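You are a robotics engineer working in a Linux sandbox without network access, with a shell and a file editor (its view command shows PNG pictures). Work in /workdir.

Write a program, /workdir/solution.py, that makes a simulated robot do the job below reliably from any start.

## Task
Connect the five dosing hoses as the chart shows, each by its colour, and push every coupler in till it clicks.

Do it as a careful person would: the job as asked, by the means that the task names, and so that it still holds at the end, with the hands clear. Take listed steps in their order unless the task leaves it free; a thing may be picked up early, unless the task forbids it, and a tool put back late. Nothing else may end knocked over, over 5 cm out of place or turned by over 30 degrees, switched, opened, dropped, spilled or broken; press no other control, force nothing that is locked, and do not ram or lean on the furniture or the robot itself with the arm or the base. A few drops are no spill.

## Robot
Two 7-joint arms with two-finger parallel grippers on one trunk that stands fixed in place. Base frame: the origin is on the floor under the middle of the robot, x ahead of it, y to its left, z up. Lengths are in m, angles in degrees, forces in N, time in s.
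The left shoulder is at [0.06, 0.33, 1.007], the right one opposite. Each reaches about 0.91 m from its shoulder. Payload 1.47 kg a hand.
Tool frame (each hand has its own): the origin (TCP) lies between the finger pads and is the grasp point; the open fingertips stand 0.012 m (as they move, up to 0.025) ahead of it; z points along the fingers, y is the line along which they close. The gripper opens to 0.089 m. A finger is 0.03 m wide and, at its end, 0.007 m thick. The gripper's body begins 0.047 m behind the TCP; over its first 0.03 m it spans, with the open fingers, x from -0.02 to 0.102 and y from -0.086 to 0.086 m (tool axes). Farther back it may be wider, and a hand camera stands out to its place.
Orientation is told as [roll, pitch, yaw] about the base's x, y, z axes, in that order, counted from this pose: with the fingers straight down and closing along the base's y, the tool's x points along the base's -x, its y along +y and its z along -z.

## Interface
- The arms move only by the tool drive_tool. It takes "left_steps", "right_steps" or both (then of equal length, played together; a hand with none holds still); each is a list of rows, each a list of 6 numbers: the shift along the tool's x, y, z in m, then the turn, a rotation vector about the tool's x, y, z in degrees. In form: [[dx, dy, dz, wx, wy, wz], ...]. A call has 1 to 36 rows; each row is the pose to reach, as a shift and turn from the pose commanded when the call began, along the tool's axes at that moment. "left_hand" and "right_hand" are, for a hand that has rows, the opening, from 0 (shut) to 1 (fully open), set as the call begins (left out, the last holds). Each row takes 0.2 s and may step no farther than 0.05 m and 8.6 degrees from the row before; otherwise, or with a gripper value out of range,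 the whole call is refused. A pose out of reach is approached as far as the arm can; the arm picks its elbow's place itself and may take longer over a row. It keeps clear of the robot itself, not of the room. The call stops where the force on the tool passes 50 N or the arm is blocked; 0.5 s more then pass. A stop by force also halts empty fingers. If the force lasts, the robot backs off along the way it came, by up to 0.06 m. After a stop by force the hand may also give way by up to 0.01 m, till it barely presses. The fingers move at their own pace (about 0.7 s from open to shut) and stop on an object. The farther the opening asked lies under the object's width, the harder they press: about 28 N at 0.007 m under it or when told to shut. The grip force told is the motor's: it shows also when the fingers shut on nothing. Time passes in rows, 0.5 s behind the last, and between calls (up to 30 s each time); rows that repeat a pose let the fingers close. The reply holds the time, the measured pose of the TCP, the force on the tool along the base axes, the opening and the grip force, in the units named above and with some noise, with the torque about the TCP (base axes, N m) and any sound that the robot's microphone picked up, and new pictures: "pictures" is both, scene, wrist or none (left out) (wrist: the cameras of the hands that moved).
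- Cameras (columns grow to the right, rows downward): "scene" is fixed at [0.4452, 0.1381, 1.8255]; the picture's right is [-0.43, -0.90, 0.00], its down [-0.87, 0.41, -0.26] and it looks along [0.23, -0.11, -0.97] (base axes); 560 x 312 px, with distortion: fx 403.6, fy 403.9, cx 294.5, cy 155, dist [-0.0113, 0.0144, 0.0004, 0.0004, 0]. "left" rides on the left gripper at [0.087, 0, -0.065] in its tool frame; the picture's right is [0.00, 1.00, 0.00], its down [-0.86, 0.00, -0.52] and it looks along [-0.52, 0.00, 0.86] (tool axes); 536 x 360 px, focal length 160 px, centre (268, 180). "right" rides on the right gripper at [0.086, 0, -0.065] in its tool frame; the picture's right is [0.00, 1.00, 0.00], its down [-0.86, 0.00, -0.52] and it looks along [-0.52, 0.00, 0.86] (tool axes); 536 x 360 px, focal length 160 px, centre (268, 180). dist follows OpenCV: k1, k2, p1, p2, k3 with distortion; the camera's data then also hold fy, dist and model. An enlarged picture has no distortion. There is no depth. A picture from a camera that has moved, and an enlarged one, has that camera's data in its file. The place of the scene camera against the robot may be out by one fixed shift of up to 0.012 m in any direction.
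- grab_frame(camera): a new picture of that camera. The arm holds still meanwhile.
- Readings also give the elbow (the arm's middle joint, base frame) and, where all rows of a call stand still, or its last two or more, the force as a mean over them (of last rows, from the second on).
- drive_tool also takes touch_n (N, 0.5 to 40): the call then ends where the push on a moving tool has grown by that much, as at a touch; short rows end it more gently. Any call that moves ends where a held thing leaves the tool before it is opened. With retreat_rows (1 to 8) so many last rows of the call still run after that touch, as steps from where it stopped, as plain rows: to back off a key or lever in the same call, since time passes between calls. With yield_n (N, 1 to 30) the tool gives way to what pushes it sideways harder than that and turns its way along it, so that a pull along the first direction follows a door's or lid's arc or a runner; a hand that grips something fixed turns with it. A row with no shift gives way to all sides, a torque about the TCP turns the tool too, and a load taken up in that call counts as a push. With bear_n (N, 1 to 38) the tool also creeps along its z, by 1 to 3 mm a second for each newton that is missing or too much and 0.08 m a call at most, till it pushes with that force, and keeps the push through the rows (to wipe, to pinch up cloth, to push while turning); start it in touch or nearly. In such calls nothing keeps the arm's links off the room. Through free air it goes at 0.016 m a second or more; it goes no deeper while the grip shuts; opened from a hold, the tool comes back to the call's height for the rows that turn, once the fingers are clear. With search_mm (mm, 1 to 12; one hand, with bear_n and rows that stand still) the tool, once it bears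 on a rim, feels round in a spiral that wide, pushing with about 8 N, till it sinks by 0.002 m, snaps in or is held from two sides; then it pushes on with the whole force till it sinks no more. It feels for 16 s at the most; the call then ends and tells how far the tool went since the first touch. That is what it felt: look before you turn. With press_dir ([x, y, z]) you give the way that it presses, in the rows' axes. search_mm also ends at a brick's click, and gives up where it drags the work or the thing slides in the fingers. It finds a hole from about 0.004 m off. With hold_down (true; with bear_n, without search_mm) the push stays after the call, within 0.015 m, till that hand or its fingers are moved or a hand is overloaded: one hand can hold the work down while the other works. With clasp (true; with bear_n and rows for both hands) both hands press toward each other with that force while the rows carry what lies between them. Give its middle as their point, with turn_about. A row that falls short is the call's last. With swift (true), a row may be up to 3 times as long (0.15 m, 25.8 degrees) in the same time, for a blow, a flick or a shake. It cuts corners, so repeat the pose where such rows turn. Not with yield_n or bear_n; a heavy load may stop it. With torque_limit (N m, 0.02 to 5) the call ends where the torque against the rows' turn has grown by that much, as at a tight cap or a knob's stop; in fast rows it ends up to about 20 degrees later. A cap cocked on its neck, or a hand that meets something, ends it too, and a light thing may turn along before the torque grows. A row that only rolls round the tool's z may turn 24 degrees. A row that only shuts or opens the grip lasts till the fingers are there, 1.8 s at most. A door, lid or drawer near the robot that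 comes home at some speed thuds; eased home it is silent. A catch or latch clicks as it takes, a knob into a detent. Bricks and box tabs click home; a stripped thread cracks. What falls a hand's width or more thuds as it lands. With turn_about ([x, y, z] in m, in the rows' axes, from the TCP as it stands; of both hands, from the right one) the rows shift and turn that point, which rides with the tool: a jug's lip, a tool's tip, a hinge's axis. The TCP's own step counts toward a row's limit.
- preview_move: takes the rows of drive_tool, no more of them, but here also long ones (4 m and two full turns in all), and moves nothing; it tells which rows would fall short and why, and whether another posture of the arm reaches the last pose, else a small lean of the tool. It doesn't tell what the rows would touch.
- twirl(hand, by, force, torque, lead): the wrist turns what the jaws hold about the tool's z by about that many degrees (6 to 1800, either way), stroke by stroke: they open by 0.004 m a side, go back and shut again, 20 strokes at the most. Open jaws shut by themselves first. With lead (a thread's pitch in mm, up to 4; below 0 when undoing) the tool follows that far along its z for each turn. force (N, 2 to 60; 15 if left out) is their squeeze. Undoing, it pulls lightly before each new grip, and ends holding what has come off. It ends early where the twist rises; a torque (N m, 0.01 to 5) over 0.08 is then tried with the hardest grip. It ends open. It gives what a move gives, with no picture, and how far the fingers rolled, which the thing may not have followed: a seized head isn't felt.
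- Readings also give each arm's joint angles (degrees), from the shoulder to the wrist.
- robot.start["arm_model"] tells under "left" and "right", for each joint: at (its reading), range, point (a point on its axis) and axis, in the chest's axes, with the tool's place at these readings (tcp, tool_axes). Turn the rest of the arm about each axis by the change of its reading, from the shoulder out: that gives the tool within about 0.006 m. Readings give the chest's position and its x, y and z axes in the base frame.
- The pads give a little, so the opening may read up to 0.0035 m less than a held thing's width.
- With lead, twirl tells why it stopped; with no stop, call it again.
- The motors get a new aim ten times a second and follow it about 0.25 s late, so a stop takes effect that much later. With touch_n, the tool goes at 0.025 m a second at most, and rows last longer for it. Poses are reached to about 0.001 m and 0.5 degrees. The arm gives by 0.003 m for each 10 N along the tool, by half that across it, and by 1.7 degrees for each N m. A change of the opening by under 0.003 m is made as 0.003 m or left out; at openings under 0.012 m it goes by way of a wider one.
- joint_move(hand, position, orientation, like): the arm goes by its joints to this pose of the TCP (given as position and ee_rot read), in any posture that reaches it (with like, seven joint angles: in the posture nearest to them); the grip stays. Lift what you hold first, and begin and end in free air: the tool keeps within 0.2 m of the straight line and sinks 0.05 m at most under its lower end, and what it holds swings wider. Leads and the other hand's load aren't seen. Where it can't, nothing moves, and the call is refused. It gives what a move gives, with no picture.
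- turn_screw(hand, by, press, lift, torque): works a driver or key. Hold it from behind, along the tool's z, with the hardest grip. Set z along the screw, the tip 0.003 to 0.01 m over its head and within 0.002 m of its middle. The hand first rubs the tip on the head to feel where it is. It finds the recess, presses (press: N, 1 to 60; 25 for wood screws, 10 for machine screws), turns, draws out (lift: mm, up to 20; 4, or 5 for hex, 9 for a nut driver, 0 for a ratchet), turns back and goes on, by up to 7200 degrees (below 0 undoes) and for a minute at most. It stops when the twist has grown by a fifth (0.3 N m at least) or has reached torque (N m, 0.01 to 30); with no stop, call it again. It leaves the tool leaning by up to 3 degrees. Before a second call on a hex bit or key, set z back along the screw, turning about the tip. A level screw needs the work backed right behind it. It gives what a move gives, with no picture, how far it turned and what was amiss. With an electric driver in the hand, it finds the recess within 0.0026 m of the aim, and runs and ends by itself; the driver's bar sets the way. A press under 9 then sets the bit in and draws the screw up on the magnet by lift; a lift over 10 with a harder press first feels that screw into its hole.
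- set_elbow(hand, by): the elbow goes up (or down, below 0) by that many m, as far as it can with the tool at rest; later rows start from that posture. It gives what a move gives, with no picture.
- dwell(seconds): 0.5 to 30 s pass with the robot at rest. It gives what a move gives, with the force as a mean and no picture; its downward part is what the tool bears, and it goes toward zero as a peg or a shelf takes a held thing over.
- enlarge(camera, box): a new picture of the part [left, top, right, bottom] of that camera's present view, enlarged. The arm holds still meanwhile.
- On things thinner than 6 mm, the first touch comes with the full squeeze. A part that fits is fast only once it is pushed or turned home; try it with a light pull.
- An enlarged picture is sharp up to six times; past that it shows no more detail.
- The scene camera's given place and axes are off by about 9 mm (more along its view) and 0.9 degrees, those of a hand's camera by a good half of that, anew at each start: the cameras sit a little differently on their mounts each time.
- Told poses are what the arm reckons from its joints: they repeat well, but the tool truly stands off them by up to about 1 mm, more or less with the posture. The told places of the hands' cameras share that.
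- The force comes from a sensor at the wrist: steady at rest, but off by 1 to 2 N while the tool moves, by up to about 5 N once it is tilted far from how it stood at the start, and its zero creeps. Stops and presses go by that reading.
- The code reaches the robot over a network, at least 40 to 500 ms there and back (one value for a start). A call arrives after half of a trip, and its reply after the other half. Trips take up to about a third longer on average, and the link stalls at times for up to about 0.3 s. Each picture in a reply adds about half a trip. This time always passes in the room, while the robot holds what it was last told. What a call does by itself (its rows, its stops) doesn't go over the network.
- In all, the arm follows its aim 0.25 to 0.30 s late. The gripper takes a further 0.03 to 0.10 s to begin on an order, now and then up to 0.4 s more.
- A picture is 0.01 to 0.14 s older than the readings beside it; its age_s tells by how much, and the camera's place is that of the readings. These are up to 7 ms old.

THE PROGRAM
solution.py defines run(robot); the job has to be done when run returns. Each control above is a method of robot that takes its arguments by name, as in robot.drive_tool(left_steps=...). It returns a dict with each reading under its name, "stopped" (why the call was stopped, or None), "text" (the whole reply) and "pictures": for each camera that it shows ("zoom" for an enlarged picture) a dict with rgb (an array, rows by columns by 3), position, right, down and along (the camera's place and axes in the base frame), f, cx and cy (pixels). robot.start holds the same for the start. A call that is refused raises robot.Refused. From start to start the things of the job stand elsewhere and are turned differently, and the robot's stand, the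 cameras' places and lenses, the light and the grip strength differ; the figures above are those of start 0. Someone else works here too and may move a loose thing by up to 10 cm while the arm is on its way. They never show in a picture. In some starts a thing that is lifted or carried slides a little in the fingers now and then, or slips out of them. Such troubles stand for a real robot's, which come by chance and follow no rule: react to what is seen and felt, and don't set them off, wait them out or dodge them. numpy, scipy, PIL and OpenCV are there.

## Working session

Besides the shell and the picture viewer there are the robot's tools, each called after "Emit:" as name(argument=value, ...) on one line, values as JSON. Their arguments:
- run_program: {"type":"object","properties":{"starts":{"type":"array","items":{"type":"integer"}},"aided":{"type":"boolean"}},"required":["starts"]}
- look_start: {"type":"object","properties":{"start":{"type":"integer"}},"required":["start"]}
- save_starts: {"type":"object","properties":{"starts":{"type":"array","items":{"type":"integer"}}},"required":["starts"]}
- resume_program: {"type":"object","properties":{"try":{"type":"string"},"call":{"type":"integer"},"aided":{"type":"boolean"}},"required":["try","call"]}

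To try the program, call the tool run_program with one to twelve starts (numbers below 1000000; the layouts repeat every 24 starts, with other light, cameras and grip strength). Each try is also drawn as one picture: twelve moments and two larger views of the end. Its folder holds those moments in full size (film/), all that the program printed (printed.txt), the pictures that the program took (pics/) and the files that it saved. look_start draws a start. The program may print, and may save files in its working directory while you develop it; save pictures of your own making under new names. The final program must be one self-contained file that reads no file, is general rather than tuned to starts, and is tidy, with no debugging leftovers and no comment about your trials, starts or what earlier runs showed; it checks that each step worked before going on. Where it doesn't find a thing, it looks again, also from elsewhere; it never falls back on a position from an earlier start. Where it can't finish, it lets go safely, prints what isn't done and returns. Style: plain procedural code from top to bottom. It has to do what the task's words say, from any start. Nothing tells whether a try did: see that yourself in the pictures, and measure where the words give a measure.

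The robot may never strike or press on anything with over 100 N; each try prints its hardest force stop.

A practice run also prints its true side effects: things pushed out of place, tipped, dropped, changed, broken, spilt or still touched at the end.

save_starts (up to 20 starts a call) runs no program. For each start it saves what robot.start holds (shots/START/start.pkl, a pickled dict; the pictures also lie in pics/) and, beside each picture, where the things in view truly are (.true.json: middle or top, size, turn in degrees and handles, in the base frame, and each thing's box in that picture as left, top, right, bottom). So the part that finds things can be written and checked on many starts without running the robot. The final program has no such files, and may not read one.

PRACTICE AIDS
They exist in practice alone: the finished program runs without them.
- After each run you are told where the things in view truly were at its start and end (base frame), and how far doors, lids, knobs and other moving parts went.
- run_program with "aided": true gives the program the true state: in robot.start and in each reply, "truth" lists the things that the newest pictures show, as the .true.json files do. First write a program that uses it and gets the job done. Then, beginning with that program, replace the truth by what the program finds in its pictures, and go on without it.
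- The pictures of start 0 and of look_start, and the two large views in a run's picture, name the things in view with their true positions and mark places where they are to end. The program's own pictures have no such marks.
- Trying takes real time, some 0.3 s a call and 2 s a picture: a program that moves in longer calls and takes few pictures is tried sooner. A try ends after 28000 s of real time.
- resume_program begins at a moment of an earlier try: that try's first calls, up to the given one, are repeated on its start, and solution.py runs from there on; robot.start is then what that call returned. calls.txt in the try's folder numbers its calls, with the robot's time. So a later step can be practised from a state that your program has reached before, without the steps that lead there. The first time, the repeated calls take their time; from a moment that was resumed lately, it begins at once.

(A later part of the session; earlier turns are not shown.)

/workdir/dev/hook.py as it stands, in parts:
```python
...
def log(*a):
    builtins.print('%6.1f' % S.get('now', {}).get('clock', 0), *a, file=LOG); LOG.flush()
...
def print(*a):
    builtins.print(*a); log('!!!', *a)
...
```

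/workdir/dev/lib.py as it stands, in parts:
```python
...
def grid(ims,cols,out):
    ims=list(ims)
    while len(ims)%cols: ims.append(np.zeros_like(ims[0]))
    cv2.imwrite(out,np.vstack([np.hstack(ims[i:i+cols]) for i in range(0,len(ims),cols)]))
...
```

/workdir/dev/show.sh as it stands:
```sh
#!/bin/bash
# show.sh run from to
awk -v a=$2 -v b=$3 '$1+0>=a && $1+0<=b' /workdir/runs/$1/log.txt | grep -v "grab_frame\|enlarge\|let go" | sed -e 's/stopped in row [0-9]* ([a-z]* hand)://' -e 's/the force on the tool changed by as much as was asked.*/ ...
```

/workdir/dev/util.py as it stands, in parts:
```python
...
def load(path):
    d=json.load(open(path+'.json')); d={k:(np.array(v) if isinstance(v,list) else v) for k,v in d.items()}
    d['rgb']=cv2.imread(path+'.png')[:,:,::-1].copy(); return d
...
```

```bash
cd /workdir; cat > dev/t29.py <<'EOF'
import re,sys,glob,numpy as np
np.set_printoptions(precision=1,suppress=True,linewidth=200)
num=lambda s:[float(x) for x in re.findall(r'-?\d+\.?\d*',s)]
for f in sorted(glob.glob(sys.argv[1]+'*/log.txt')):
    L=open(f).read().split('\n'); print(f,len(L))
    held=[];meas=[];ref=[];sock=[];hole=[];dq=[]
    for k,l in enumerate(L):
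        m=re.search(r'edges (\d+) match ([\d.]+) err \[(.*?)\] tilt (\d+)/(\d+)',l)
        if m:
            row=num(m[3])+[float(m[4])-float(m[5]),float(m[1]),float(m[2])]
            (held if '  held' in l else meas if 'measure' in l else ref).append(row)
        if '  socket' in l: sock.append(num(l.split('[')[-1]) if 'None' not in l else [9,9,9])
        if '  hole' in l: hole.append(num(l.split('[')[-1])+['search_mm' in L[k-1]])
        m=re.search(r' dq (\d+)',l)
        if m: dq.append(int(m[1]))
    for n,A in (('held',held),('meas',meas),('refit',ref)):
        A=np.array(A)
        if not len(A): continue
        med=np.median(A,0); bad=np.linalg.norm(A[:,:3]-med[:3],axis=1)>3
        print(' ',n,len(A),'med',med,'mad',1.48*np.median(abs(A-med),0),'bad',bad.sum(),'edges of bad',np.sort(A[bad,4])[-12:])
    H=np.array(hole).reshape(-1,4); print('  hole n',len(H),'searched',H[:,3].sum(),'search ok',((H[:,3]>0)&(H[:,2]<-3)).sum(),'direct depth',np.percentile(H[H[:,3]==0,2],[5,25,50,75,95]))
    print('  sock',len(sock),np.median(sock,0),'zero',sum(not any(s) for s in sock),'none',sum(s[0]==9 for s in sock),' dq>20',(np.array(dq)>20).sum(),len(dq))
    print('  snaps',sum('snap' in l for l in L),'pops',sum('pop' in l for l in L), 'other sounds',set(re.findall(r"heard: ([^']*)",' '.join(L))))
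EOF
python3 dev/t29.py runs/015; ls runs/015*; grep -h -B1 "holds" runs/015_start{0,8,12}/log.txt | grep -i "pop\|TOUCH\|changed" | cut -c1-150 | head -20
```

```text
runs/015_start0/log.txt 4474
  held 173 med [ 0.1  0.8 -0.4  0.  29.   0.7] mad [0.9 0.4 1.  1.5 4.4 0.1] bad 7 edges of bad [21. 21. 23. 25. 26. 26. 31.]
  meas 78 med [ 0.2  0.4  0.2  0.  31.   0.9] mad [0.7 0.4 0.4 1.5 3.  0. ] bad 7 edges of bad [13. 18. 18. 18. 20. 22. 22.]
  refit 70 med [ 0.1  0.3  0.2  0.  36.   0.9] mad [0.7 0.4 0.4 0.  3.  0. ] bad 0 edges of bad []
  hole n 111 searched 48.0 search ok 48 direct depth [-8.7 -7.5 -5.9 -4.5 -3.4]
  sock 38 [ 0.   1.  -0.3] zero 0 none 0  dq>20 17 736
  snaps 106 pops 104 other sounds {'snap', 'pop'}
runs/015_start11/log.txt 2894
  held 100 med [ 0.3  0.2 -0.1  0.  30.   0.7] mad [0.7 0.7 1.  0.  3.  0.1] bad 4 edges of bad [21. 23. 25. 28.]
  meas 36 med [ 0.   0.5  0.2  0.  34.   0.9] mad [0.4 0.4 0.4 0.  3.  0. ] bad 3 edges of bad [21. 21. 21.]
  refit 33 med [ 0.2  0.   0.3  0.  37.   0.9] mad [0.6 0.4 0.6 0.  4.4 0. ] bad 0 edges of bad []
  hole n 64 searched 23.0 search ok 23 direct depth [-9.2 -8.4 -7.  -6.3 -4.3]
  sock 26 [-0.1  0.2 -0.1] zero 1 none 0  dq>20 14 537
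  snaps 59 pops 55 other sounds {'snap', 'pop', 'thud, thud', 'thud'}
runs/015_start12/log.txt 4533
  held 172 med [ 0.4 -0.1 -0.1  0.  28.   0.7] mad [0.7 1.6 0.9 0.  3.  0.1] bad 3 edges of bad [23. 25. 28.]
  meas 59 med [ 0.  -0.7  0.4  1.  33.   0.9] mad [0.6 1.5 0.4 1.5 3.  0. ] bad 0 edges of bad []
  refit 59 med [ 0.3 -0.9  0.3  0.  35.   0.9] mad [0.7 1.3 0.4 0.  4.4 0. ] bad 0 edges of bad []
  hole n 113 searched 69.0 search ok 68 direct depth [-9.  -8.  -6.9 -5.2 -3.9]
  sock 39 [-0.1  0.7  0.1] zero 0 none 0  dq>20 18 770
  snaps 110 pops 106 other sounds {'snap', 'pop', 'thud, thud', 'thud'}
runs/015_start21/log.txt 2798
  held 118 med [ 0.4 -0.3  0.3  0.  26.   0.7] mad [0.7 0.4 1.3 0.  3.  0.1] bad 6 edges of bad [16. 21. 25. 26. 32. 32.]
  meas 44 med [ 0.4 -0.4  0.8  0.5 32.5  0.9] mad [0.5 0.6 1.1 0.7 2.2 0. ] bad 1 edges of bad [23.]
  refit 43 med [ 0.3 -0.6  0.7  0.  38.   0.9] mad [0.6 0.6 0.6 0.  4.4 0. ] bad 1 edges of bad [27.]
  hole n 76 searched 31.0 search ok 30 direct depth [-8.9 -7.5 -6.7 -5.4 -3.9]
  sock 28 [0.7 0.  0.6] zero 0 none 0  dq>20 8 429
  snaps 73 pops 69 other sounds {'snap', 'pop', 'thud'}
runs/015_start5/log.txt 2511
  held 112 med [ 0.1  0.2  0.   0.  28.   0.7] mad [0.6 0.6 0.6 0.  1.5 0.1] bad 1 edges of bad [26.]
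  meas 36 med [ 0.1  0.1  0.1  0.5 33.   0.9] mad [0.4 1.  0.3 0.7 1.5 0. ] bad 0 edges of bad []
  refit 36 med [ 0.   0.  -0.1  0.  35.   0.9] mad [0.4 0.9 0.4 0.  4.4 0. ] bad 0 edges of bad []
  hole n 77 searched 38.0 search ok 37 direct depth [-8.8 -7.7 -6.9 -5.3 -4.2]
  sock 26 [-0.1 -0.1  0.1] zero 0 none 0  dq>20 10 343
  snaps 75 pops 73 other sounds {'snap', 'pop', 'thud'}
runs/015_start8/log.txt 2635
  held 82 med [ 0.5 -0.5 -0.1  0.  28.   0.7] mad [0.7 0.4 0.8 0.7 3.  0.1] bad 1 edges of bad [21.]
  meas 33 med [ 0.8 -0.3 -0.3  0.  29.   0.9] mad [0.6 0.4 0.6 1.5 1.5 0. ] bad 0 edges of bad []
  refit 33 med [ 0.4 -1.1  0.3  0.  33.   0.9] mad [0.6 0.6 0.4 0.  3.  0. ] bad 0 edges of bad []
  hole n 50 searched 23.0 search ok 23 direct depth [-8.9 -8.2 -7.4 -6.2 -5.2]
  sock 19 [-0.4  0.  -0.3] zero 2 none 0  dq>20 7 518
  snaps 47 pops 45 other sounds {'snap', 'pop', 'thud, thud'}
runs/015_start0:
calls.txt
data.pkl
film
film.png
fits0.png
fits1.png
fits10.png
fits11.png
fits12.png
fits13.png
fits2.png
fits3.png
fits4.png
fits5.png
fits6.png
fits7.png
fits8.png
fits9.png
log.txt
pics
printed.txt
solution.py

runs/015_start11:
log.txt
pics
printed.txt
solution.py

runs/015_start12:
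calls.txt
data.pkl
film
film.png
fits0.png
fits1.png
fits10.png
fits11.png
fits2.png
fits3.png
fits4.png
fits5.png
fits6.png
fits7.png
fits8.png
fits9.png
log.txt
pics
printed.txt
solution.py

runs/015_start21:
log.txt
pics
printed.txt
solution.py

runs/015_start5:
log.txt
pics
printed.txt
solution.py

runs/015_start8:
calls.txt
film
film.png
log.txt
pics
printed.txt
solution.py
 111.8 #50 drive r {'touch_n': 5} [0.7114, -0.4129, 0.8329] [ 38  86 -61 115  10 -71  63]  F [-3.0, -2.0, 12.1] gap 0.0185  
 135.7 #58 drive r {'touch_n': 5} [0.7117, -0.4131, 0.8308] [ 38  88 -60 113  15 -72  62]  F [-1.7, -0.7, 13.1] gap 0.0185  
 159.8 #66 drive r {'touch_n': 5} [0.7118, -0.4145, 0.8293] [ 33  91 -60 108  16 -78  61]  F [-2.9, -0.7, 10.4] gap 0.0185  
 236.1 #100 drive r {'touch_n': 5} [0.7123, -0.413, 0.8341] [ -7  57  -2 114  -3 -73   3]  F [-2.7, -2.1, 11.3] gap 0.0185  
 259.5 #108 drive r {'touch_n': 5} [0.712, -0.4127, 0.8328] [ -6  59  -2 112  -3 -76   2]  F [-1.8, -2.3, 11.0] gap 0.0185  
 283.7 #116 drive r {'touch_n': 5} [0.7124, -0.4144, 0.8306] [ -9  62  -3 109 -11 -79   4]  F [0.2, -1.9, 9.9] gap 0.0185  
 354.3 #148 drive r {'touch_n': 5} [0.7107, -0.4128, 0.8348] [ 12  61 -24 114   1 -74  21]  F [3.1, -1.2, -2.0] gap 0.0185  
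 377.5 #156 drive r {'touch_n': 5} [0.7111, -0.4127, 0.8341] [ 11  62 -24 113   2 -76  20]  F [5.5, -2.1, -1.3] gap 0.018  
 409.8 #165 drive r {'touch_n': 5} [0.7148, -0.4133, 0.8281] [  9  66 -22 109   3 -78  19]  F [1.9, -1.0, 13.0] gap 0.0161  
 518.8 #215 drive r {'touch_n': 5} [0.7164, -0.4136, 0.8348] [ -7  52  -2 117  -4 -64   3]  F [-2.5, -1.6, 10.0] gap 0.0185  
 542.6 #223 drive r {'touch_n': 5} [0.7172, -0.4133, 0.8332] [ -7  54  -2 116  -4 -67   3]  F [-3.5, -0.7, 11.8] gap 0.018  
 565.0 #231 drive r {'touch_n': 5} [0.715, -0.4127, 0.8322] [ -6  57  -2 114  -3 -72   2]  F [2.8, -1.0, -1.8] gap 0.018  
 639.1 #265 drive r {'touch_n': 5} [0.718, -0.4133, 0.835] [ -7  52  -2 117  -4 -64   3]  F [-3.2, -3.6, 10.8] gap 0.018  
 662.7 #273 drive r {'touch_n': 5} [0.7177, -0.4141, 0.8345] [ -7  52  -2 117  -5 -64   3]  F [6.1, -0.6, -1.3] gap 0.0161  
 686.5 #281 drive r {'touch_n': 5} [0.7188, -0.4138, 0.8336] [ -7  53  -2 116  -4 -65   3]  F [-4.8, -0.1, 10.7] gap 0.0161  
 758.9 #315 drive r {'touch_n': 5} [0.7157, -0.4134, 0.8339] [ -7  57  -2 114  -4 -72   2]  F [2.9, -1.2, -1.7] gap 0.018  
 782.8 #323 drive r {'touch_n': 14} [0.7193, -0.4136, 0.8353] [ -7  58  -2 113  -4 -72   2]  F [-3.0, -1.3, 12.2] gap 0.0176  
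 810.6 #331 drive r {'touch_n': 5} [0.7186, -0.4135, 0.8321] [ -7  56  -2 114  -3 -70   2]  F [-0.5, -0.3, 0.5] gap 0.0161  
 900.4 #372 drive l {'touch_n': 5} [0.7371, 0.4017, 0.9193] [-27  49  26 116  -2 -65 -18]  F [-5.7, 0.4, 17.2] gap 0.0185  
 924.4 #380 drive l {'touch_n': 5} [0.737, 0.4019, 0.9195] [-26  49  24 116  -2 -64 -18]  F [-7.2, -0.7, 13.9] gap 0.0185  
```

```bash
cd /workdir; for s in 0 5 8 11 12 21; do echo "-- $s"; grep '!!!' runs/015_start$s/log.txt | grep -v "did not click" | cut -c1-110 | awk '{t=$1; $1=""; if(!($0 in n)){o[++k]=$0; f[$0]=t}; n[$0]++} END{for(i=1;i<=k;i++) print f[o[i]], n[o[i]], o[i]}'; done; grep -m1 -B12 'can is no longer' runs/015_start0/log.txt | cut -c1-150 | head -5
```

```text
-- 0
1625.2 6  !!! blue hose: the can is no longer where it was
2419.9 2  !!! red hose: the red coupler did not come up freely
3441.4 1  !!! purple hose: the right arm met something: stopped (right hand): the held thing left the tool; the c
4331.1 1  !!! green hose: the green coupler has slid in the fingers
4370.1 1  !!! yellow hose: the fingers met something beside the yellow coupler
4433.8 6  !!! yellow hose: the yellow coupler no longer lies where it was
6676.9 1  !!! purple hose: no clear way for the right arm
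6766.2 1  !!! Not fully connected: yellow, blue, red, purple, green.
-- 5
710.1 1  !!! yellow hose: the yellow coupler is not between the fingers
1669.1 1  !!! blue hose: the left arm met something: stopped (left hand): the force on the tool passed its limit
2939.2 1  !!! purple hose: no clear way for the right arm
-- 8
139.6 1  !!! green hose: no clear way for the right arm
319.2 11  !!! green hose: no loose green coupler was found
856.3 1  !!! blue hose: the fingers met something beside the blue coupler
1197.2 1  !!! blue hose: the blue coupler has slid in the fingers
1933.9 1  !!! red hose: the fingers missed the red coupler
-- 11
250.3 1  !!! green hose: the green coupler did not come up freely
465.8 1  !!! green hose: no clear way for the right arm
1180.6 1  !!! blue hose: the blue coupler has slid in the fingers
1254.3 1  !!! yellow hose: the yellow coupler is not between the fingers
1669.5 1  !!! yellow hose: the yellow coupler has slid in the fingers
1840.1 7  !!! red hose: no loose red coupler was found
3152.5 2  !!! green hose: the green coupler has slid in the fingers
3438.9 3  !!! green hose: no loose green coupler was found
-- 12
407.1 11  !!! green hose: no loose green coupler was found
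1164.7 1  !!! blue hose: the left arm met something: stopped (left hand): the held thing left the tool; the comma
2208.3 2  !!! purple hose: the purple coupler has slid in the fingers
2564.3 1  !!! red hose: no clear way for the left arm
2596.3 1  !!! red hose: the fingers met something beside the red coupler
3814.4 1  !!! yellow hose: the left arm met something: stopped (left hand): the held thing left the tool; the com
3875.4 1  !!! blue hose: the fingers met something beside the blue coupler
5742.8 1  !!! Not fully connected: yellow, blue, red, purple, green.
-- 21
301.9 1  !!! green hose: the right arm met something: stopped (right hand): the held thing left the tool; the co
1358.2 1  !!! blue hose: the left arm met something: stopped (left hand): the held thing left the tool; the comma
1632.2 2  !!! purple hose: the fingers met something beside the purple coupler
1899.2 1  !!! purple hose: the purple coupler did not come up freely
1974.8 1  !!! red hose: the right arm met something: stopped (right hand): the held thing left the tool; the comm
2076.5 1  !!! red hose: the red coupler does not sit in the fingers as it should
2588.8 2  !!! green hose: no clear way for the right arm
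1593.4 #680 drive l {'touch_n': 10} [0.6018, 0.3119, 0.7974] [  6  27  -1 110 -13  45 -74]  F [0.0, -0.2, 0.0] gap 0.0185  
1596.2 #681 enlarge [193, 178, 327, 268]
1596.2   held [-0.0093 -0.0004  0.0228] lean 10.4 moved [-0.2 -0.4  1.7] short 0.0070 edges 34 match 0.77 err [ 0.9  1.  -1.4] tilt 89/90
1596.2 #682 joint l  [0.5955, 0.255, 0.8824] [  8   8  -1 134 -26  13 -33] dq 0 F [-0.2, 0.1, -0.2] gap 0.0185  
1600.2 #683 joint_move REFUSED it found no way there; nothing moved
```

```bash
cd /workdir; f() { dev/show.sh "$@" | grep -v "spots\|leans\|  grip" | cut -c1-150; echo; }; f 015_start0 1598 1612; f 015_start5 1640 1669.2; f 015_start8 118 140 | tail -9; f 015_start11 225 250.4 | head -8;  f 015_start11 440 466 | tail -8; ls runs/015_start0/pics | tail -3; grep -n "^ *68[3-9]" runs/015_start0/calls.txt | cut -c1-100
```

```text
1600.2 #683 joint_move REFUSED it found no way there; nothing moved
1600.2 #684 joint l [0.5931, 0.2278, 0.9258] [ 11 2 -5 140 -33 -4 -13] dq 5 F [1.4, 0.7, 0.5] gap 0.0185 
1602.8 #685 joint l [0.5888, 0.1993, 0.9661] [ 5 1 -2 143 -43 -19 9] dq 3 F [0.4, 0.8, -0.5] gap 0.0185 
1604.5 #686 joint l [0.6223, 0.1998, 0.9624] [ 10 13 -3 143 -15 -42 3] dq 1 F [0.1, 0.5, -0.1] gap 0.0185 
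1606.4 #687 joint l [0.6565, 0.1987, 0.9591] [ 20 30 -2 134 15 -64 -4] dq 1 F [0.8, 0.1, 0.5] gap 0.0185 
1608.2 #690 drive l {'left_hand': 0.0} [0.6565, 0.1991, 0.959] [ 20 30 -2 134 15 -64 -4] F [0.8, 0.1, 0.1] gap 0.0185 
1611.6 putting down RuntimeError: the can is no longer where it was
1611.6 #691 joint l [0.6183, 0.2327, 0.9029] [ 12 9 -3 138 -5 -8 -31] dq 6 F [0.4, 0.5, 0.1] gap 0.0185 

1641.3 #848 drive l {'touch_n': 2.5} [0.7093, -0.0773, 0.8489] [ 41 65 -2 86 25 -52 -11] F [-0.3, 1.4, -0.3] gap 0.016 TOUCH
1644.9 nose [-0. -0.1 -1. ] tilt 0.2
1644.9 #849 drive l {'touch_n': 7} [0.7088, -0.0775, 0.8484] [ 41 65 -2 86 25 -52 -11] F [-1.8, 1.4, 0.9] gap 0.016 TOUCH
1646.9 push 7 False [-0.4 -0.2 -1.5] [0.01, 0.05, -0.12]
1646.9 #850 drive l {'bear_n': 10, 'search_mm': 10} [0.7075, -0.0772, 0.8413] [ 41 67 -2 84 25 -53 -10] F [-1.4, 1.2, 0.5] gap 0.016 SANK ['the left t
1649.7 hole [-0.9 -0.1 -8.2]
1649.7 #851 drive l {'touch_n': 24} [0.707, -0.0772, 0.8394] [ 41 69 -2 83 25 -55 -10] F [-8.1, 5.5, 15.6] gap 0.016 
1653.8 push 24 False [-0.6 -0.3 -9.7] [0.05, -0.04, -0.07]
1653.8 #852 drive l {'touch_n': 34} [0.7086, -0.0778, 0.8342] [ 41 71 -2 80 25 -56 -10] F [-9.6, 6.7, 25.2] gap 0.016 ['heard: snap']
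1657.9 push 34 True [ 1.9 -1.2 -14.4] [0.01, -0.3, -0.01]
1657.9 #853 drive l {'touch_n': 5} [0.7089, -0.0777, 0.8346] [ 41 70 -2 81 25 -55 -10] F [-4.2, 3.9, 14.4] gap 0.016 
1661.2 holds 5 False
1661.2 #854 drive l {'touch_n': 20} [0.7093, -0.0778, 0.8393] [ 41 67 -2 84 25 -53 -11] F [6.0, -2.2, -9.1] gap 0.016 
1663.2 #855 drive l {'left_hand': 0.0} [0.7092, -0.0778, 0.8394] [ 41 67 -2 84 25 -53 -11] F [5.8, -2.3, -9.1] gap 0.016 
1664.3 putting down RuntimeError: the blue coupler did not click in
1664.3 #856 joint l [0.7071, -0.0898, 0.858] [ 48 52 -13 93 22 -23 22] dq 38 F [-2.1, -1.8, 0.1] gap 0.0 stopped (left hand): the force on the tool pa
1666.2 #857 drive l {'left_hand': 0.34} [0.7095, -0.0849, 0.8581] [ 47 52 -13 93 22 -23 22] F [-1.1, 1.2, 0.2] gap 0.03 
1667.6 #858 drive l [0.6777, -0.0708, 0.8826] [ 49 44 -13 104 22 -26 21] F [-0.9, 0.9, 0.5] gap 0.03 
1669.1 !!! blue hose: the left arm met something: stopped (left hand): the force on the tool passed its limit at 50 N (the readings are from after the
1669.1 === END blue [1] [[0.616, 0.319, 0.748], [0.727, -0.084, 0.748]]
1669.1 #859 joint l [0.5287, 0.2247, 0.9714] [ 18 -15 -6 145 12 18 10] dq 0 F [-0.6, 0.8, -0.2] gap 0.03 

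 133.4 #70 drive r {'touch_n': 20} [0.7123, -0.5133, 0.8509] [-18 56 -2 111 -9 -69 3] F [1.0, -0.2, -0.1] gap 0.0185 ['heard: pop']
 135.6 #71 drive r {'right_hand': 0.0} [0.7122, -0.513, 0.8505] [-18 56 -2 111 -9 -69 3] F [0.9, -0.3, 0.0] gap 0.0185 
 136.7 putting down RuntimeError: the green coupler did not click in
 136.7 #72 drive r {'right_hand': 0.34} [0.7123, -0.513, 0.8506] [-18 56 -2 111 -9 -69 3] F [0.8, -0.5, 0.4] gap 0.0301 
 138.1 #73 drive r [0.6732, -0.5057, 0.8616] [-18 51 -2 121 -10 -74 3] F [1.0, -0.1, 0.4] gap 0.0301 
 139.6 !!! green hose: no clear way for the right arm
 139.6 === END green [] [[0.64, -0.246, 0.751], [0.733, -0.517, 0.749]]
 139.6 #74 joint r [0.5632, -0.5871, 0.8484] [-30 16 2 130 -2 8 1] dq 2 F [0.7, -0.3, 0.2] gap 0.0301 

 227.6 #114 joint r [0.5155, -0.3748, 0.9108] [ -9 -10 3 146 1 22 -1] dq 2 F [0.3, 0.3, 0.0] gap 0.03 
 230.2 measure green [ 0.6228 -0.445 0.7483] [ 0.08 -1. 0.01] edges 34 match 0.90 err [-0.2 -0. 0.3] tilt 91/90
 230.2 grip right cost 1.02 depth 0.005 lean 10 z [ 0.01 -0.17 -0.98]
 230.2 #117 drive r {'right_hand': 0.26} [0.515, -0.3753, 0.9099] [ -9 -10 3 146 1 22 -1] F [0.2, 0.3, 0.2] gap 0.0232 
 233.9 #118 joint r [0.6209, -0.4235, 0.8171] [ -5 28 -2 106 -13 45 -93] dq 0 F [0.0, 0.3, 0.1] gap 0.0232 
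 236.8 refit moved [-0.2 0. -0.2] turned 0.3 edges 32 match 0.87 err [-0.4 0. 0.6] tilt 90/90
 236.8 #120 drive r [0.621, -0.4293, 0.7911] [ -5 31 -2 106 -13 42 -92] F [0.1, 0.2, 0.4] gap 0.0232 
 238.8 #121 drive r {'touch_n': 3} [0.6221, -0.4324, 0.7678] [ -6 34 -2 106 -13 39 -92] F [0.2, 0.4, 0.6] gap 0.0232 TOUCH
 461.2 #217 drive r {'right_hand': 0.0} [0.7127, -0.4134, 0.8463] [ 10 58 -23 116 -1 -72 20] F [0.0, 0.0, 0.0] gap 0.0161 
 462.5 putting down RuntimeError: the green coupler did not click in
 462.5 #218 drive r {'right_hand': 0.34} [0.7127, -0.4134, 0.8463] [ 10 58 -23 116 -1 -72 20] F [-0.1, -0.3, -0.1] gap 0.03 
 464.1 #219 drive r [0.6728, -0.4102, 0.8573] [ 11 53 -24 125 -1 -77 19] F [0.4, 0.2, -0.1] gap 0.03 
 465.8 !!! green hose: no clear way for the right arm
 465.8 === END green [] [[0.649, -0.15, 0.752], [0.733, -0.415, 0.749]]
 465.8 #220 joint r [0.6177, -0.4477, 0.8525] [ 0 23 -12 141 -1 -36 10] dq 0 F [-0.2, -0.1, -0.1] gap 0.03 

988_zoom.png
996_zoom.json
996_zoom.png
683:683 1608.2 s joint_move
684:684 1608.8 s enlarge
685:685 1609.6 s grab_frame
686:686 1611.6 s drive_tool
687:687 1614.2 s joint_move
688:688 1616.3 s joint_move
689:689 1618.1 s joint_move
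```

```bash
cd /workdir; ls runs/015_start0/pics | grep "^68[45]"; python3 - <<'EOF'
import cv2,glob,numpy as np
fs=sorted(glob.glob('runs/015_start0/pics/68[45]_*.png')); print(fs)
ims=[cv2.resize(cv2.imread(f),(536,360)) for f in fs]
cv2.imwrite('v/a.png',np.hstack(ims))
EOF
dev/show.sh 015_start11 238 250.4 | cut -c1-150 | tail -9;  dev/show.sh 015_start0 4340 4434 | grep -v "joint\|spots\|leans" | cut -c1-150 | tail -14
```

```text
685_zoom.json
685_zoom.png
['runs/015_start0/pics/685_zoom.png']
 238.8 #121 drive r {'touch_n': 3} [0.6221, -0.4324, 0.7678] [ -6 34 -2 106 -13 39 -92] F [0.2, 0.4, 0.6] gap 0.0232 TOUCH
 241.8 #122 drive r {'right_hand': 0.0} [0.622, -0.4323, 0.7679] [ -6 34 -2 106 -13 39 -92] F [0.4, 0.3, 0.6] gap 0.0184 
 243.3 #123 drive r {'touch_n': 10} [0.6217, -0.4327, 0.7977] [ -6 30 -2 106 -13 43 -92] F [-0.1, 0.5, 0.4] gap 0.0 the held thing left the tool; the 
 245.7 #124 drive r {'right_hand': 0.0} [0.6217, -0.4327, 0.7976] [ -6 30 -2 106 -13 43 -92] F [0.3, 0.4, 0.3] gap 0.0 
 247.0 #125 drive r {'right_hand': 0.34} [0.6217, -0.4327, 0.7976] [ -6 30 -2 106 -13 43 -92] F [0.1, 0.4, 0.4] gap 0.03 
 248.7 #126 drive r [0.6211, -0.4258, 0.8425] [ -6 26 -1 105 -12 48 -93] F [0.2, 0.3, 0.2] gap 0.03 
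 250.3 !!! green hose: the green coupler did not come up freely
 250.3 === END green [] [[0.649, -0.15, 0.752], [0.623, -0.445, 0.749]]
 250.3 #127 joint r [0.4528, -0.5158, 0.8487] [-21 -5 -5 156 -3 2 2] dq 5 F [0.0, 0.6, 0.0] gap 0.03 
4352.9 #1835 drive l {'left_hand': 0.26} [0.6348, 0.1388, 0.9807] [ 18 12 0 107 0 41 0] F [-0.4, 1.3, -0.3] gap 0.0229 
4363.4 refit moved [-0.9 -0.4 0.5] turned 0.4 edges 30 match 0.57 err [0.8 0. 0.4] tilt 52/53
4363.4 #1839 drive l [0.6311, 0.1067, 0.787] [ 36 45 -3 124 32 -46 51] F [-0.3, 0.9, 0.0] gap 0.0229 
4366.6 #1840 drive l {'touch_n': 3} [0.6341, 0.1069, 0.7855] [ 36 45 -3 124 32 -46 50] F [-0.3, 1.1, -0.1] gap 0.0229 TOUCH
4368.4 #1841 drive l [0.6091, 0.1097, 0.8018] [ 37 40 -2 130 33 -48 50] F [0.1, 0.9, -0.3] gap 0.0229 
4370.1 !!! yellow hose: the fingers met something beside the yellow coupler
4370.1 === END yellow [0] [[0.615, 0.426, 0.749], [0.666, 0.097, 0.758]]
4376.4 measure yellow [0.6685 0.0963 0.7618] [ 0.07 -0.61 -0.79] edges 18 match 0.60 err [-0.5 0.3 3.8] tilt 38/52
4424.0 measure yellow [0.6696 0.0963 0.7579] [-0.1 -0.79 -0.61] edges 30 match 0.78 err [ 0.6 0.3 -0.1] tilt 53/52
4424.0 grip left cost 3.24 depth 0.004 lean 28 z [ 0.79 -0.27 -0.55]
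4424.0 grip right cost 3.87 depth 0.004 lean 28 z [ 0.79 -0.27 -0.55]
4433.8 refit moved [-0.7 0.3 1.4] turned 0.7 edges 32 match 0.51 err [-0.1 0.6 1.3] tilt 52/52
4433.8 !!! yellow hose: the yellow coupler no longer lies where it was
4433.8 === END yellow [0] [[0.615, 0.426, 0.749], [0.67, 0.096, 0.758]]
```

View /workdir/v/a.png

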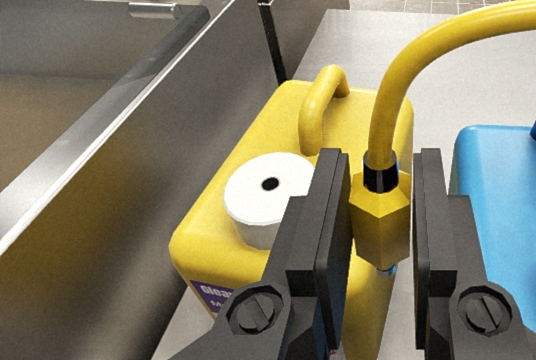

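```bash
cd /workdir; python3 - <<'EOF'
import cv2,glob,json,numpy as np
out=[]
for f in sorted(glob.glob('runs/015_start0/pics/*.json')):
    if 'true' in f: continue
    d=json.load(open(f)); p=d.get('position')
    if p and abs(p[1]-0.2)<0.015 and abs(p[2]-1.055)<0.02 and abs(p[0]-0.6)<0.03: out.append(f[:-5]+'.png')
print(out)
cv2.imwrite('v/a.png',np.hstack([cv2.resize(cv2.imread(f),(536,360)) for f in out[:2]]))
EOF
```

```text
['runs/015_start0/pics/2246_zoom.png', 'runs/015_start0/pics/2247_left.png', 'runs/015_start0/pics/2287_zoom.png', 'runs/015_start0/pics/2288_left.png', 'runs/015_start0/pics/2351_zoom.png', 'runs/015_start0/pics/2352_zoom.png', 'runs/015_start0/pics/751_zoom.png', 'runs/015_start0/pics/752_left.png', 'runs/015_start0/pics/793_zoom.png', 'runs/015_start0/pics/794_left.png', 'runs/015_start0/pics/863_zoom.png', 'runs/015_start0/pics/864_left.png', 'runs/015_start0/pics/961_zoom.png', 'runs/015_start0/pics/962_left.png']
```

View /workdir/v/a.png

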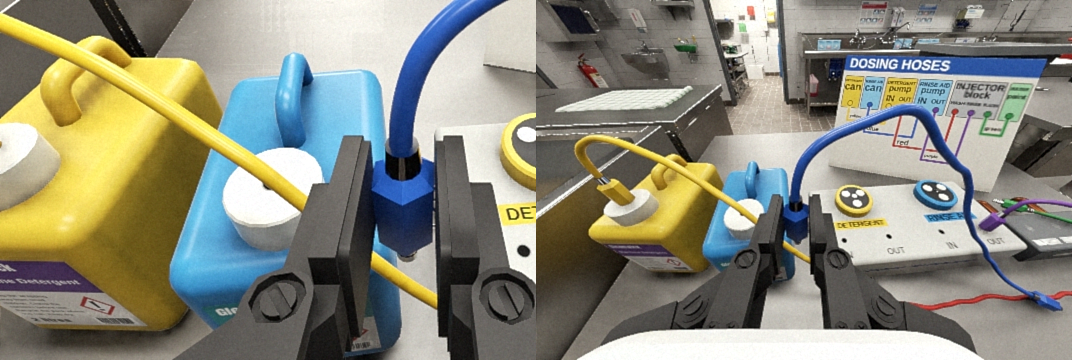

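```bash
cd /workdir; g() { dev/show.sh "$@" | grep "measure\|put down\|!!!\|thud\|END\|left the tool" | cut -c1-140; echo; }; g 015_start8 139 300; g 015_start12 50 380; cat > dev/t30.py <<'EOF'
import re,sys,glob,numpy as np
np.set_printoptions(precision=2,suppress=True,linewidth=200)
num=lambda s:[float(x) for x in re.findall(r'-?\d+\.?\d*',s)]
for kind in ('measure','refit'):
    R=[]
    for f in sorted(glob.glob(sys.argv[1]+'*/log.txt')):
        for l in open(f):
            m=re.search(r'edges (\d+) match ([\d.]+) err \[(.*?)\] tilt (\d+)/(\d+)',l)
            if m and kind in l: R.append([np.linalg.norm(num(m[3])),abs(float(m[4])-float(m[5])),float(m[1]),float(m[2])])
    R=np.array(R); bad=(R[:,0]>3.5)|(R[:,1]>6); sc=R[:,2]+40*R[:,3]
    print(kind,'bad',R[bad].round(2).tolist(),'\n good low',np.sort(sc[~bad])[:14])
EOF
python3 dev/t30.py runs/015
```

```text
 139.6 !!! green hose: no clear way for the right arm
 139.6 === END green [] [[0.64, -0.246, 0.751], [0.733, -0.517, 0.749]]
 148.1 measure green [ 0.7763 -0.5734 0.7484] [ 0.01 -1. -0.05] edges 28 match 0.89 err [ 1.3 -0.4 -0.6] tilt 87/86
 179.2 put down at [ 0.6369 -0.5457 0.7501]
 179.2 === END green [] [[0.64, -0.246, 0.751], [0.637, -0.546, 0.75]]
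 184.8 measure green [ 0.6345 -0.5486 0.7503] [-0.22 -0.96 -0.19] edges 26 match 0.89 err [ 0.5 -0.6 0.3] tilt 79/79
 282.6 put down at [ 0.6269 -0.5457 0.7523]
 282.6 !!! green hose: the green coupler did not click in
 282.6 === END green [] [[0.64, -0.246, 0.751], [0.627, -0.546, 0.752]]
 282.6 #151 joint r [0.4569, -0.6154, 0.8514] [-33 4 -2 146 2 4 -2] dq 2 F [0.2, 0.3, -0.5] gap 0.0297 ['heard: thud, thud']

 54.0 measure green [ 0.6427 -0.3101 0.7484] [-0.07 -1. 0.01] edges 34 match 0.91 err [-0.3 1.9 0.4] tilt 91/90
 162.4 put down at [ 0.6246 -0.3456 0.7496]
 162.4 !!! green hose: the green coupler did not click in
 162.4 === END green [] [[0.662, -0.018, 0.754], [0.625, -0.346, 0.75]]
 167.6 measure green [ 0.6253 -0.3442 0.75 ] [-0.2 -0.98 -0.04] edges 30 match 0.89 err [ 0.3 1.8 -0. ] tilt 88/87
 269.0 put down at [ 0.6146 -0.3456 0.7505]
 269.0 !!! green hose: the green coupler did not click in
 269.0 === END green [] [[0.662, -0.018, 0.754], [0.615, -0.346, 0.75]]
 273.6 measure green [ 0.6084 -0.3472 0.7496] [-0.44 -0.9 0.01] edges 31 match 0.87 err [-0.6 1.8 1.6] tilt 91/90
 364.6 put down at [ 0.6146 -0.3456 0.749 ]
 364.6 !!! green hose: the green coupler did not click in
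 364.6 === END green [] [[0.662, -0.018, 0.754], [0.615, -0.346, 0.749]]
 364.6 #174 joint r [0.4444, -0.4152, 0.8495] [-12 -12 -1 165 -4 1 3] dq 3 F [-0.3, 0.4, -0.3] gap 0.0296 ['heard: thud, thud']

measure bad [[6.34, 77.0, 22.0, 0.64], [3.84, 14.0, 18.0, 0.6], [7.03, 79.0, 20.0, 0.65], [106.91, 36.0, 18.0, 0.55], [2.55, 8.0, 18.0, 0.65], [5.71, 3.0, 22.0, 0.64], [4.55, 78.0, 18.0, 0.64], [106.93, 35.0, 13.0, 0.54], [3.71, 153.0, 21.0, 0.61], [4.54, 153.0, 21.0, 0.59], [4.28, 153.0, 21.0, 0.6], [6.96, 6.0, 23.0, 0.72]] 
 good low [56.  58.6 58.6 59.4 60.2 61.2 61.2 61.6 61.6 61.6 61.8 62.4 62.4 62.6]
refit bad [[5.88, 7.0, 27.0, 0.72]] 
 good low [52.4 52.4 52.4 52.8 52.8 53.4 53.8 55.4 58.4 59.  59.4 59.6 59.8 61.8]
```

```bash
cd /workdir; cat > dev/t31.py <<'EOF'
exec(open('dev/lib.py').read())
import pickle
D=pickle.load(open('runs/015_start12/data.pkl','rb'))
L=[d for d in D if d['kind']=='look' and d['colour']=='green'][:4]
for d in L:
    print([(t['name'],t['centre']) for t in d['truth'] if 'green' in t['name']])
grid([cv2.imdecode(d['wide'][1]['rgb'],1)[:,:,::-1] for d in L],2,'v/a.png')
EOF
python3 dev/t31.py; dev/show.sh 015_start12 345 365 | cut -c1-130
```

```text
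[('green dosing hose', [0.654, -0.164, 0.744]), ('green coupler', [0.663, -0.016, 0.748]), ('green coupler', [0.643, -0.312, 0.748])]
[('green dosing hose', [0.687, -0.219, 0.778]), ('green coupler', [0.781, -0.11, 0.782]), ('green coupler', [0.625, -0.346, 0.75])]
[('green dosing hose', [0.724, -0.291, 0.748]), ('green coupler', [0.869, -0.299, 0.748]), ('green coupler', [0.609, -0.349, 0.748])]
[('green dosing hose', [0.402, -0.398, 0.012]), ('green coupler', [0.268, -0.338, 0.009]), ('green coupler', [0.536, -0.444, 0.011])]
 346.8 push 34 True [ 2.2 -0.1 -14.9] [0.0, -0.35, -0.04]
 346.8 #165 drive r {'touch_n': 5} [0.7112, -0.3138, 0.8353] [-32 71 43 115 -8 -75 -40] F [-6.7, -0.7, 14.0] gap 0.018 
 350.1 holds 5 False
 350.1 #166 drive r {'touch_n': 20} [0.7121, -0.3146, 0.852] [-33 67 44 117 -5 -73 -40] F [-0.5, 0.9, -0.6] gap 0.018 ['heard: pop
 352.2 #167 drive r {'right_hand': 0.0} [0.7121, -0.3142, 0.852] [-33 67 44 117 -5 -73 -40] F [-0.5, 0.7, -0.7] gap 0.018 
 353.3 putting down RuntimeError: the green coupler did not click in
 353.3 #168 joint r [0.6536, -0.3248, 0.8495] [-22 22 21 131 -6 -10 -48] dq 0 F [-0.1, 0.5, -0.1] gap 0.0172 
 355.6 #169 joint r [0.6373, -0.3294, 0.8245] [-10 22 10 120 -8 21 -52] dq 0 F [-0.4, 0.5, -0.5] gap 0.0172 
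 357.1 #170 joint r [0.6212, -0.3333, 0.7995] [ 4 32 -2 101 -10 52 -55] dq 0 F [-0.1, 0.3, 0.3] gap 0.0172 
 358.7 #171 drive r {'touch_n': 3} [0.6208, -0.3334, 0.7701] [ 4 35 -2 101 -10 49 -54] F [-0.3, 0.3, 0.6] gap 0.0172 TOUCH
 361.8 #172 drive r {'right_hand': 0.34} [0.6206, -0.3335, 0.7697] [ 4 36 -2 100 -10 49 -54] F [-0.4, 0.6, -0.3] gap 0.0296 
 363.1 #173 drive r [0.6235, -0.3269, 0.8141] [ 4 32 -1 99 -10 55 -54] F [-0.4, 0.0, -0.3] gap 0.03 
 364.6 put down at [ 0.6146 -0.3456 0.749 ]
 364.6 !!! green hose: the green coupler did not click in
 364.6 === END green [] [[0.662, -0.018, 0.754], [0.615, -0.346, 0.749]]
 364.6 #174 joint r [0.4444, -0.4152, 0.8495] [-12 -12 -1 165 -4 1 3] dq 3 F [-0.3, 0.4, -0.3] gap 0.0296 ['heard: thud, thud']
```

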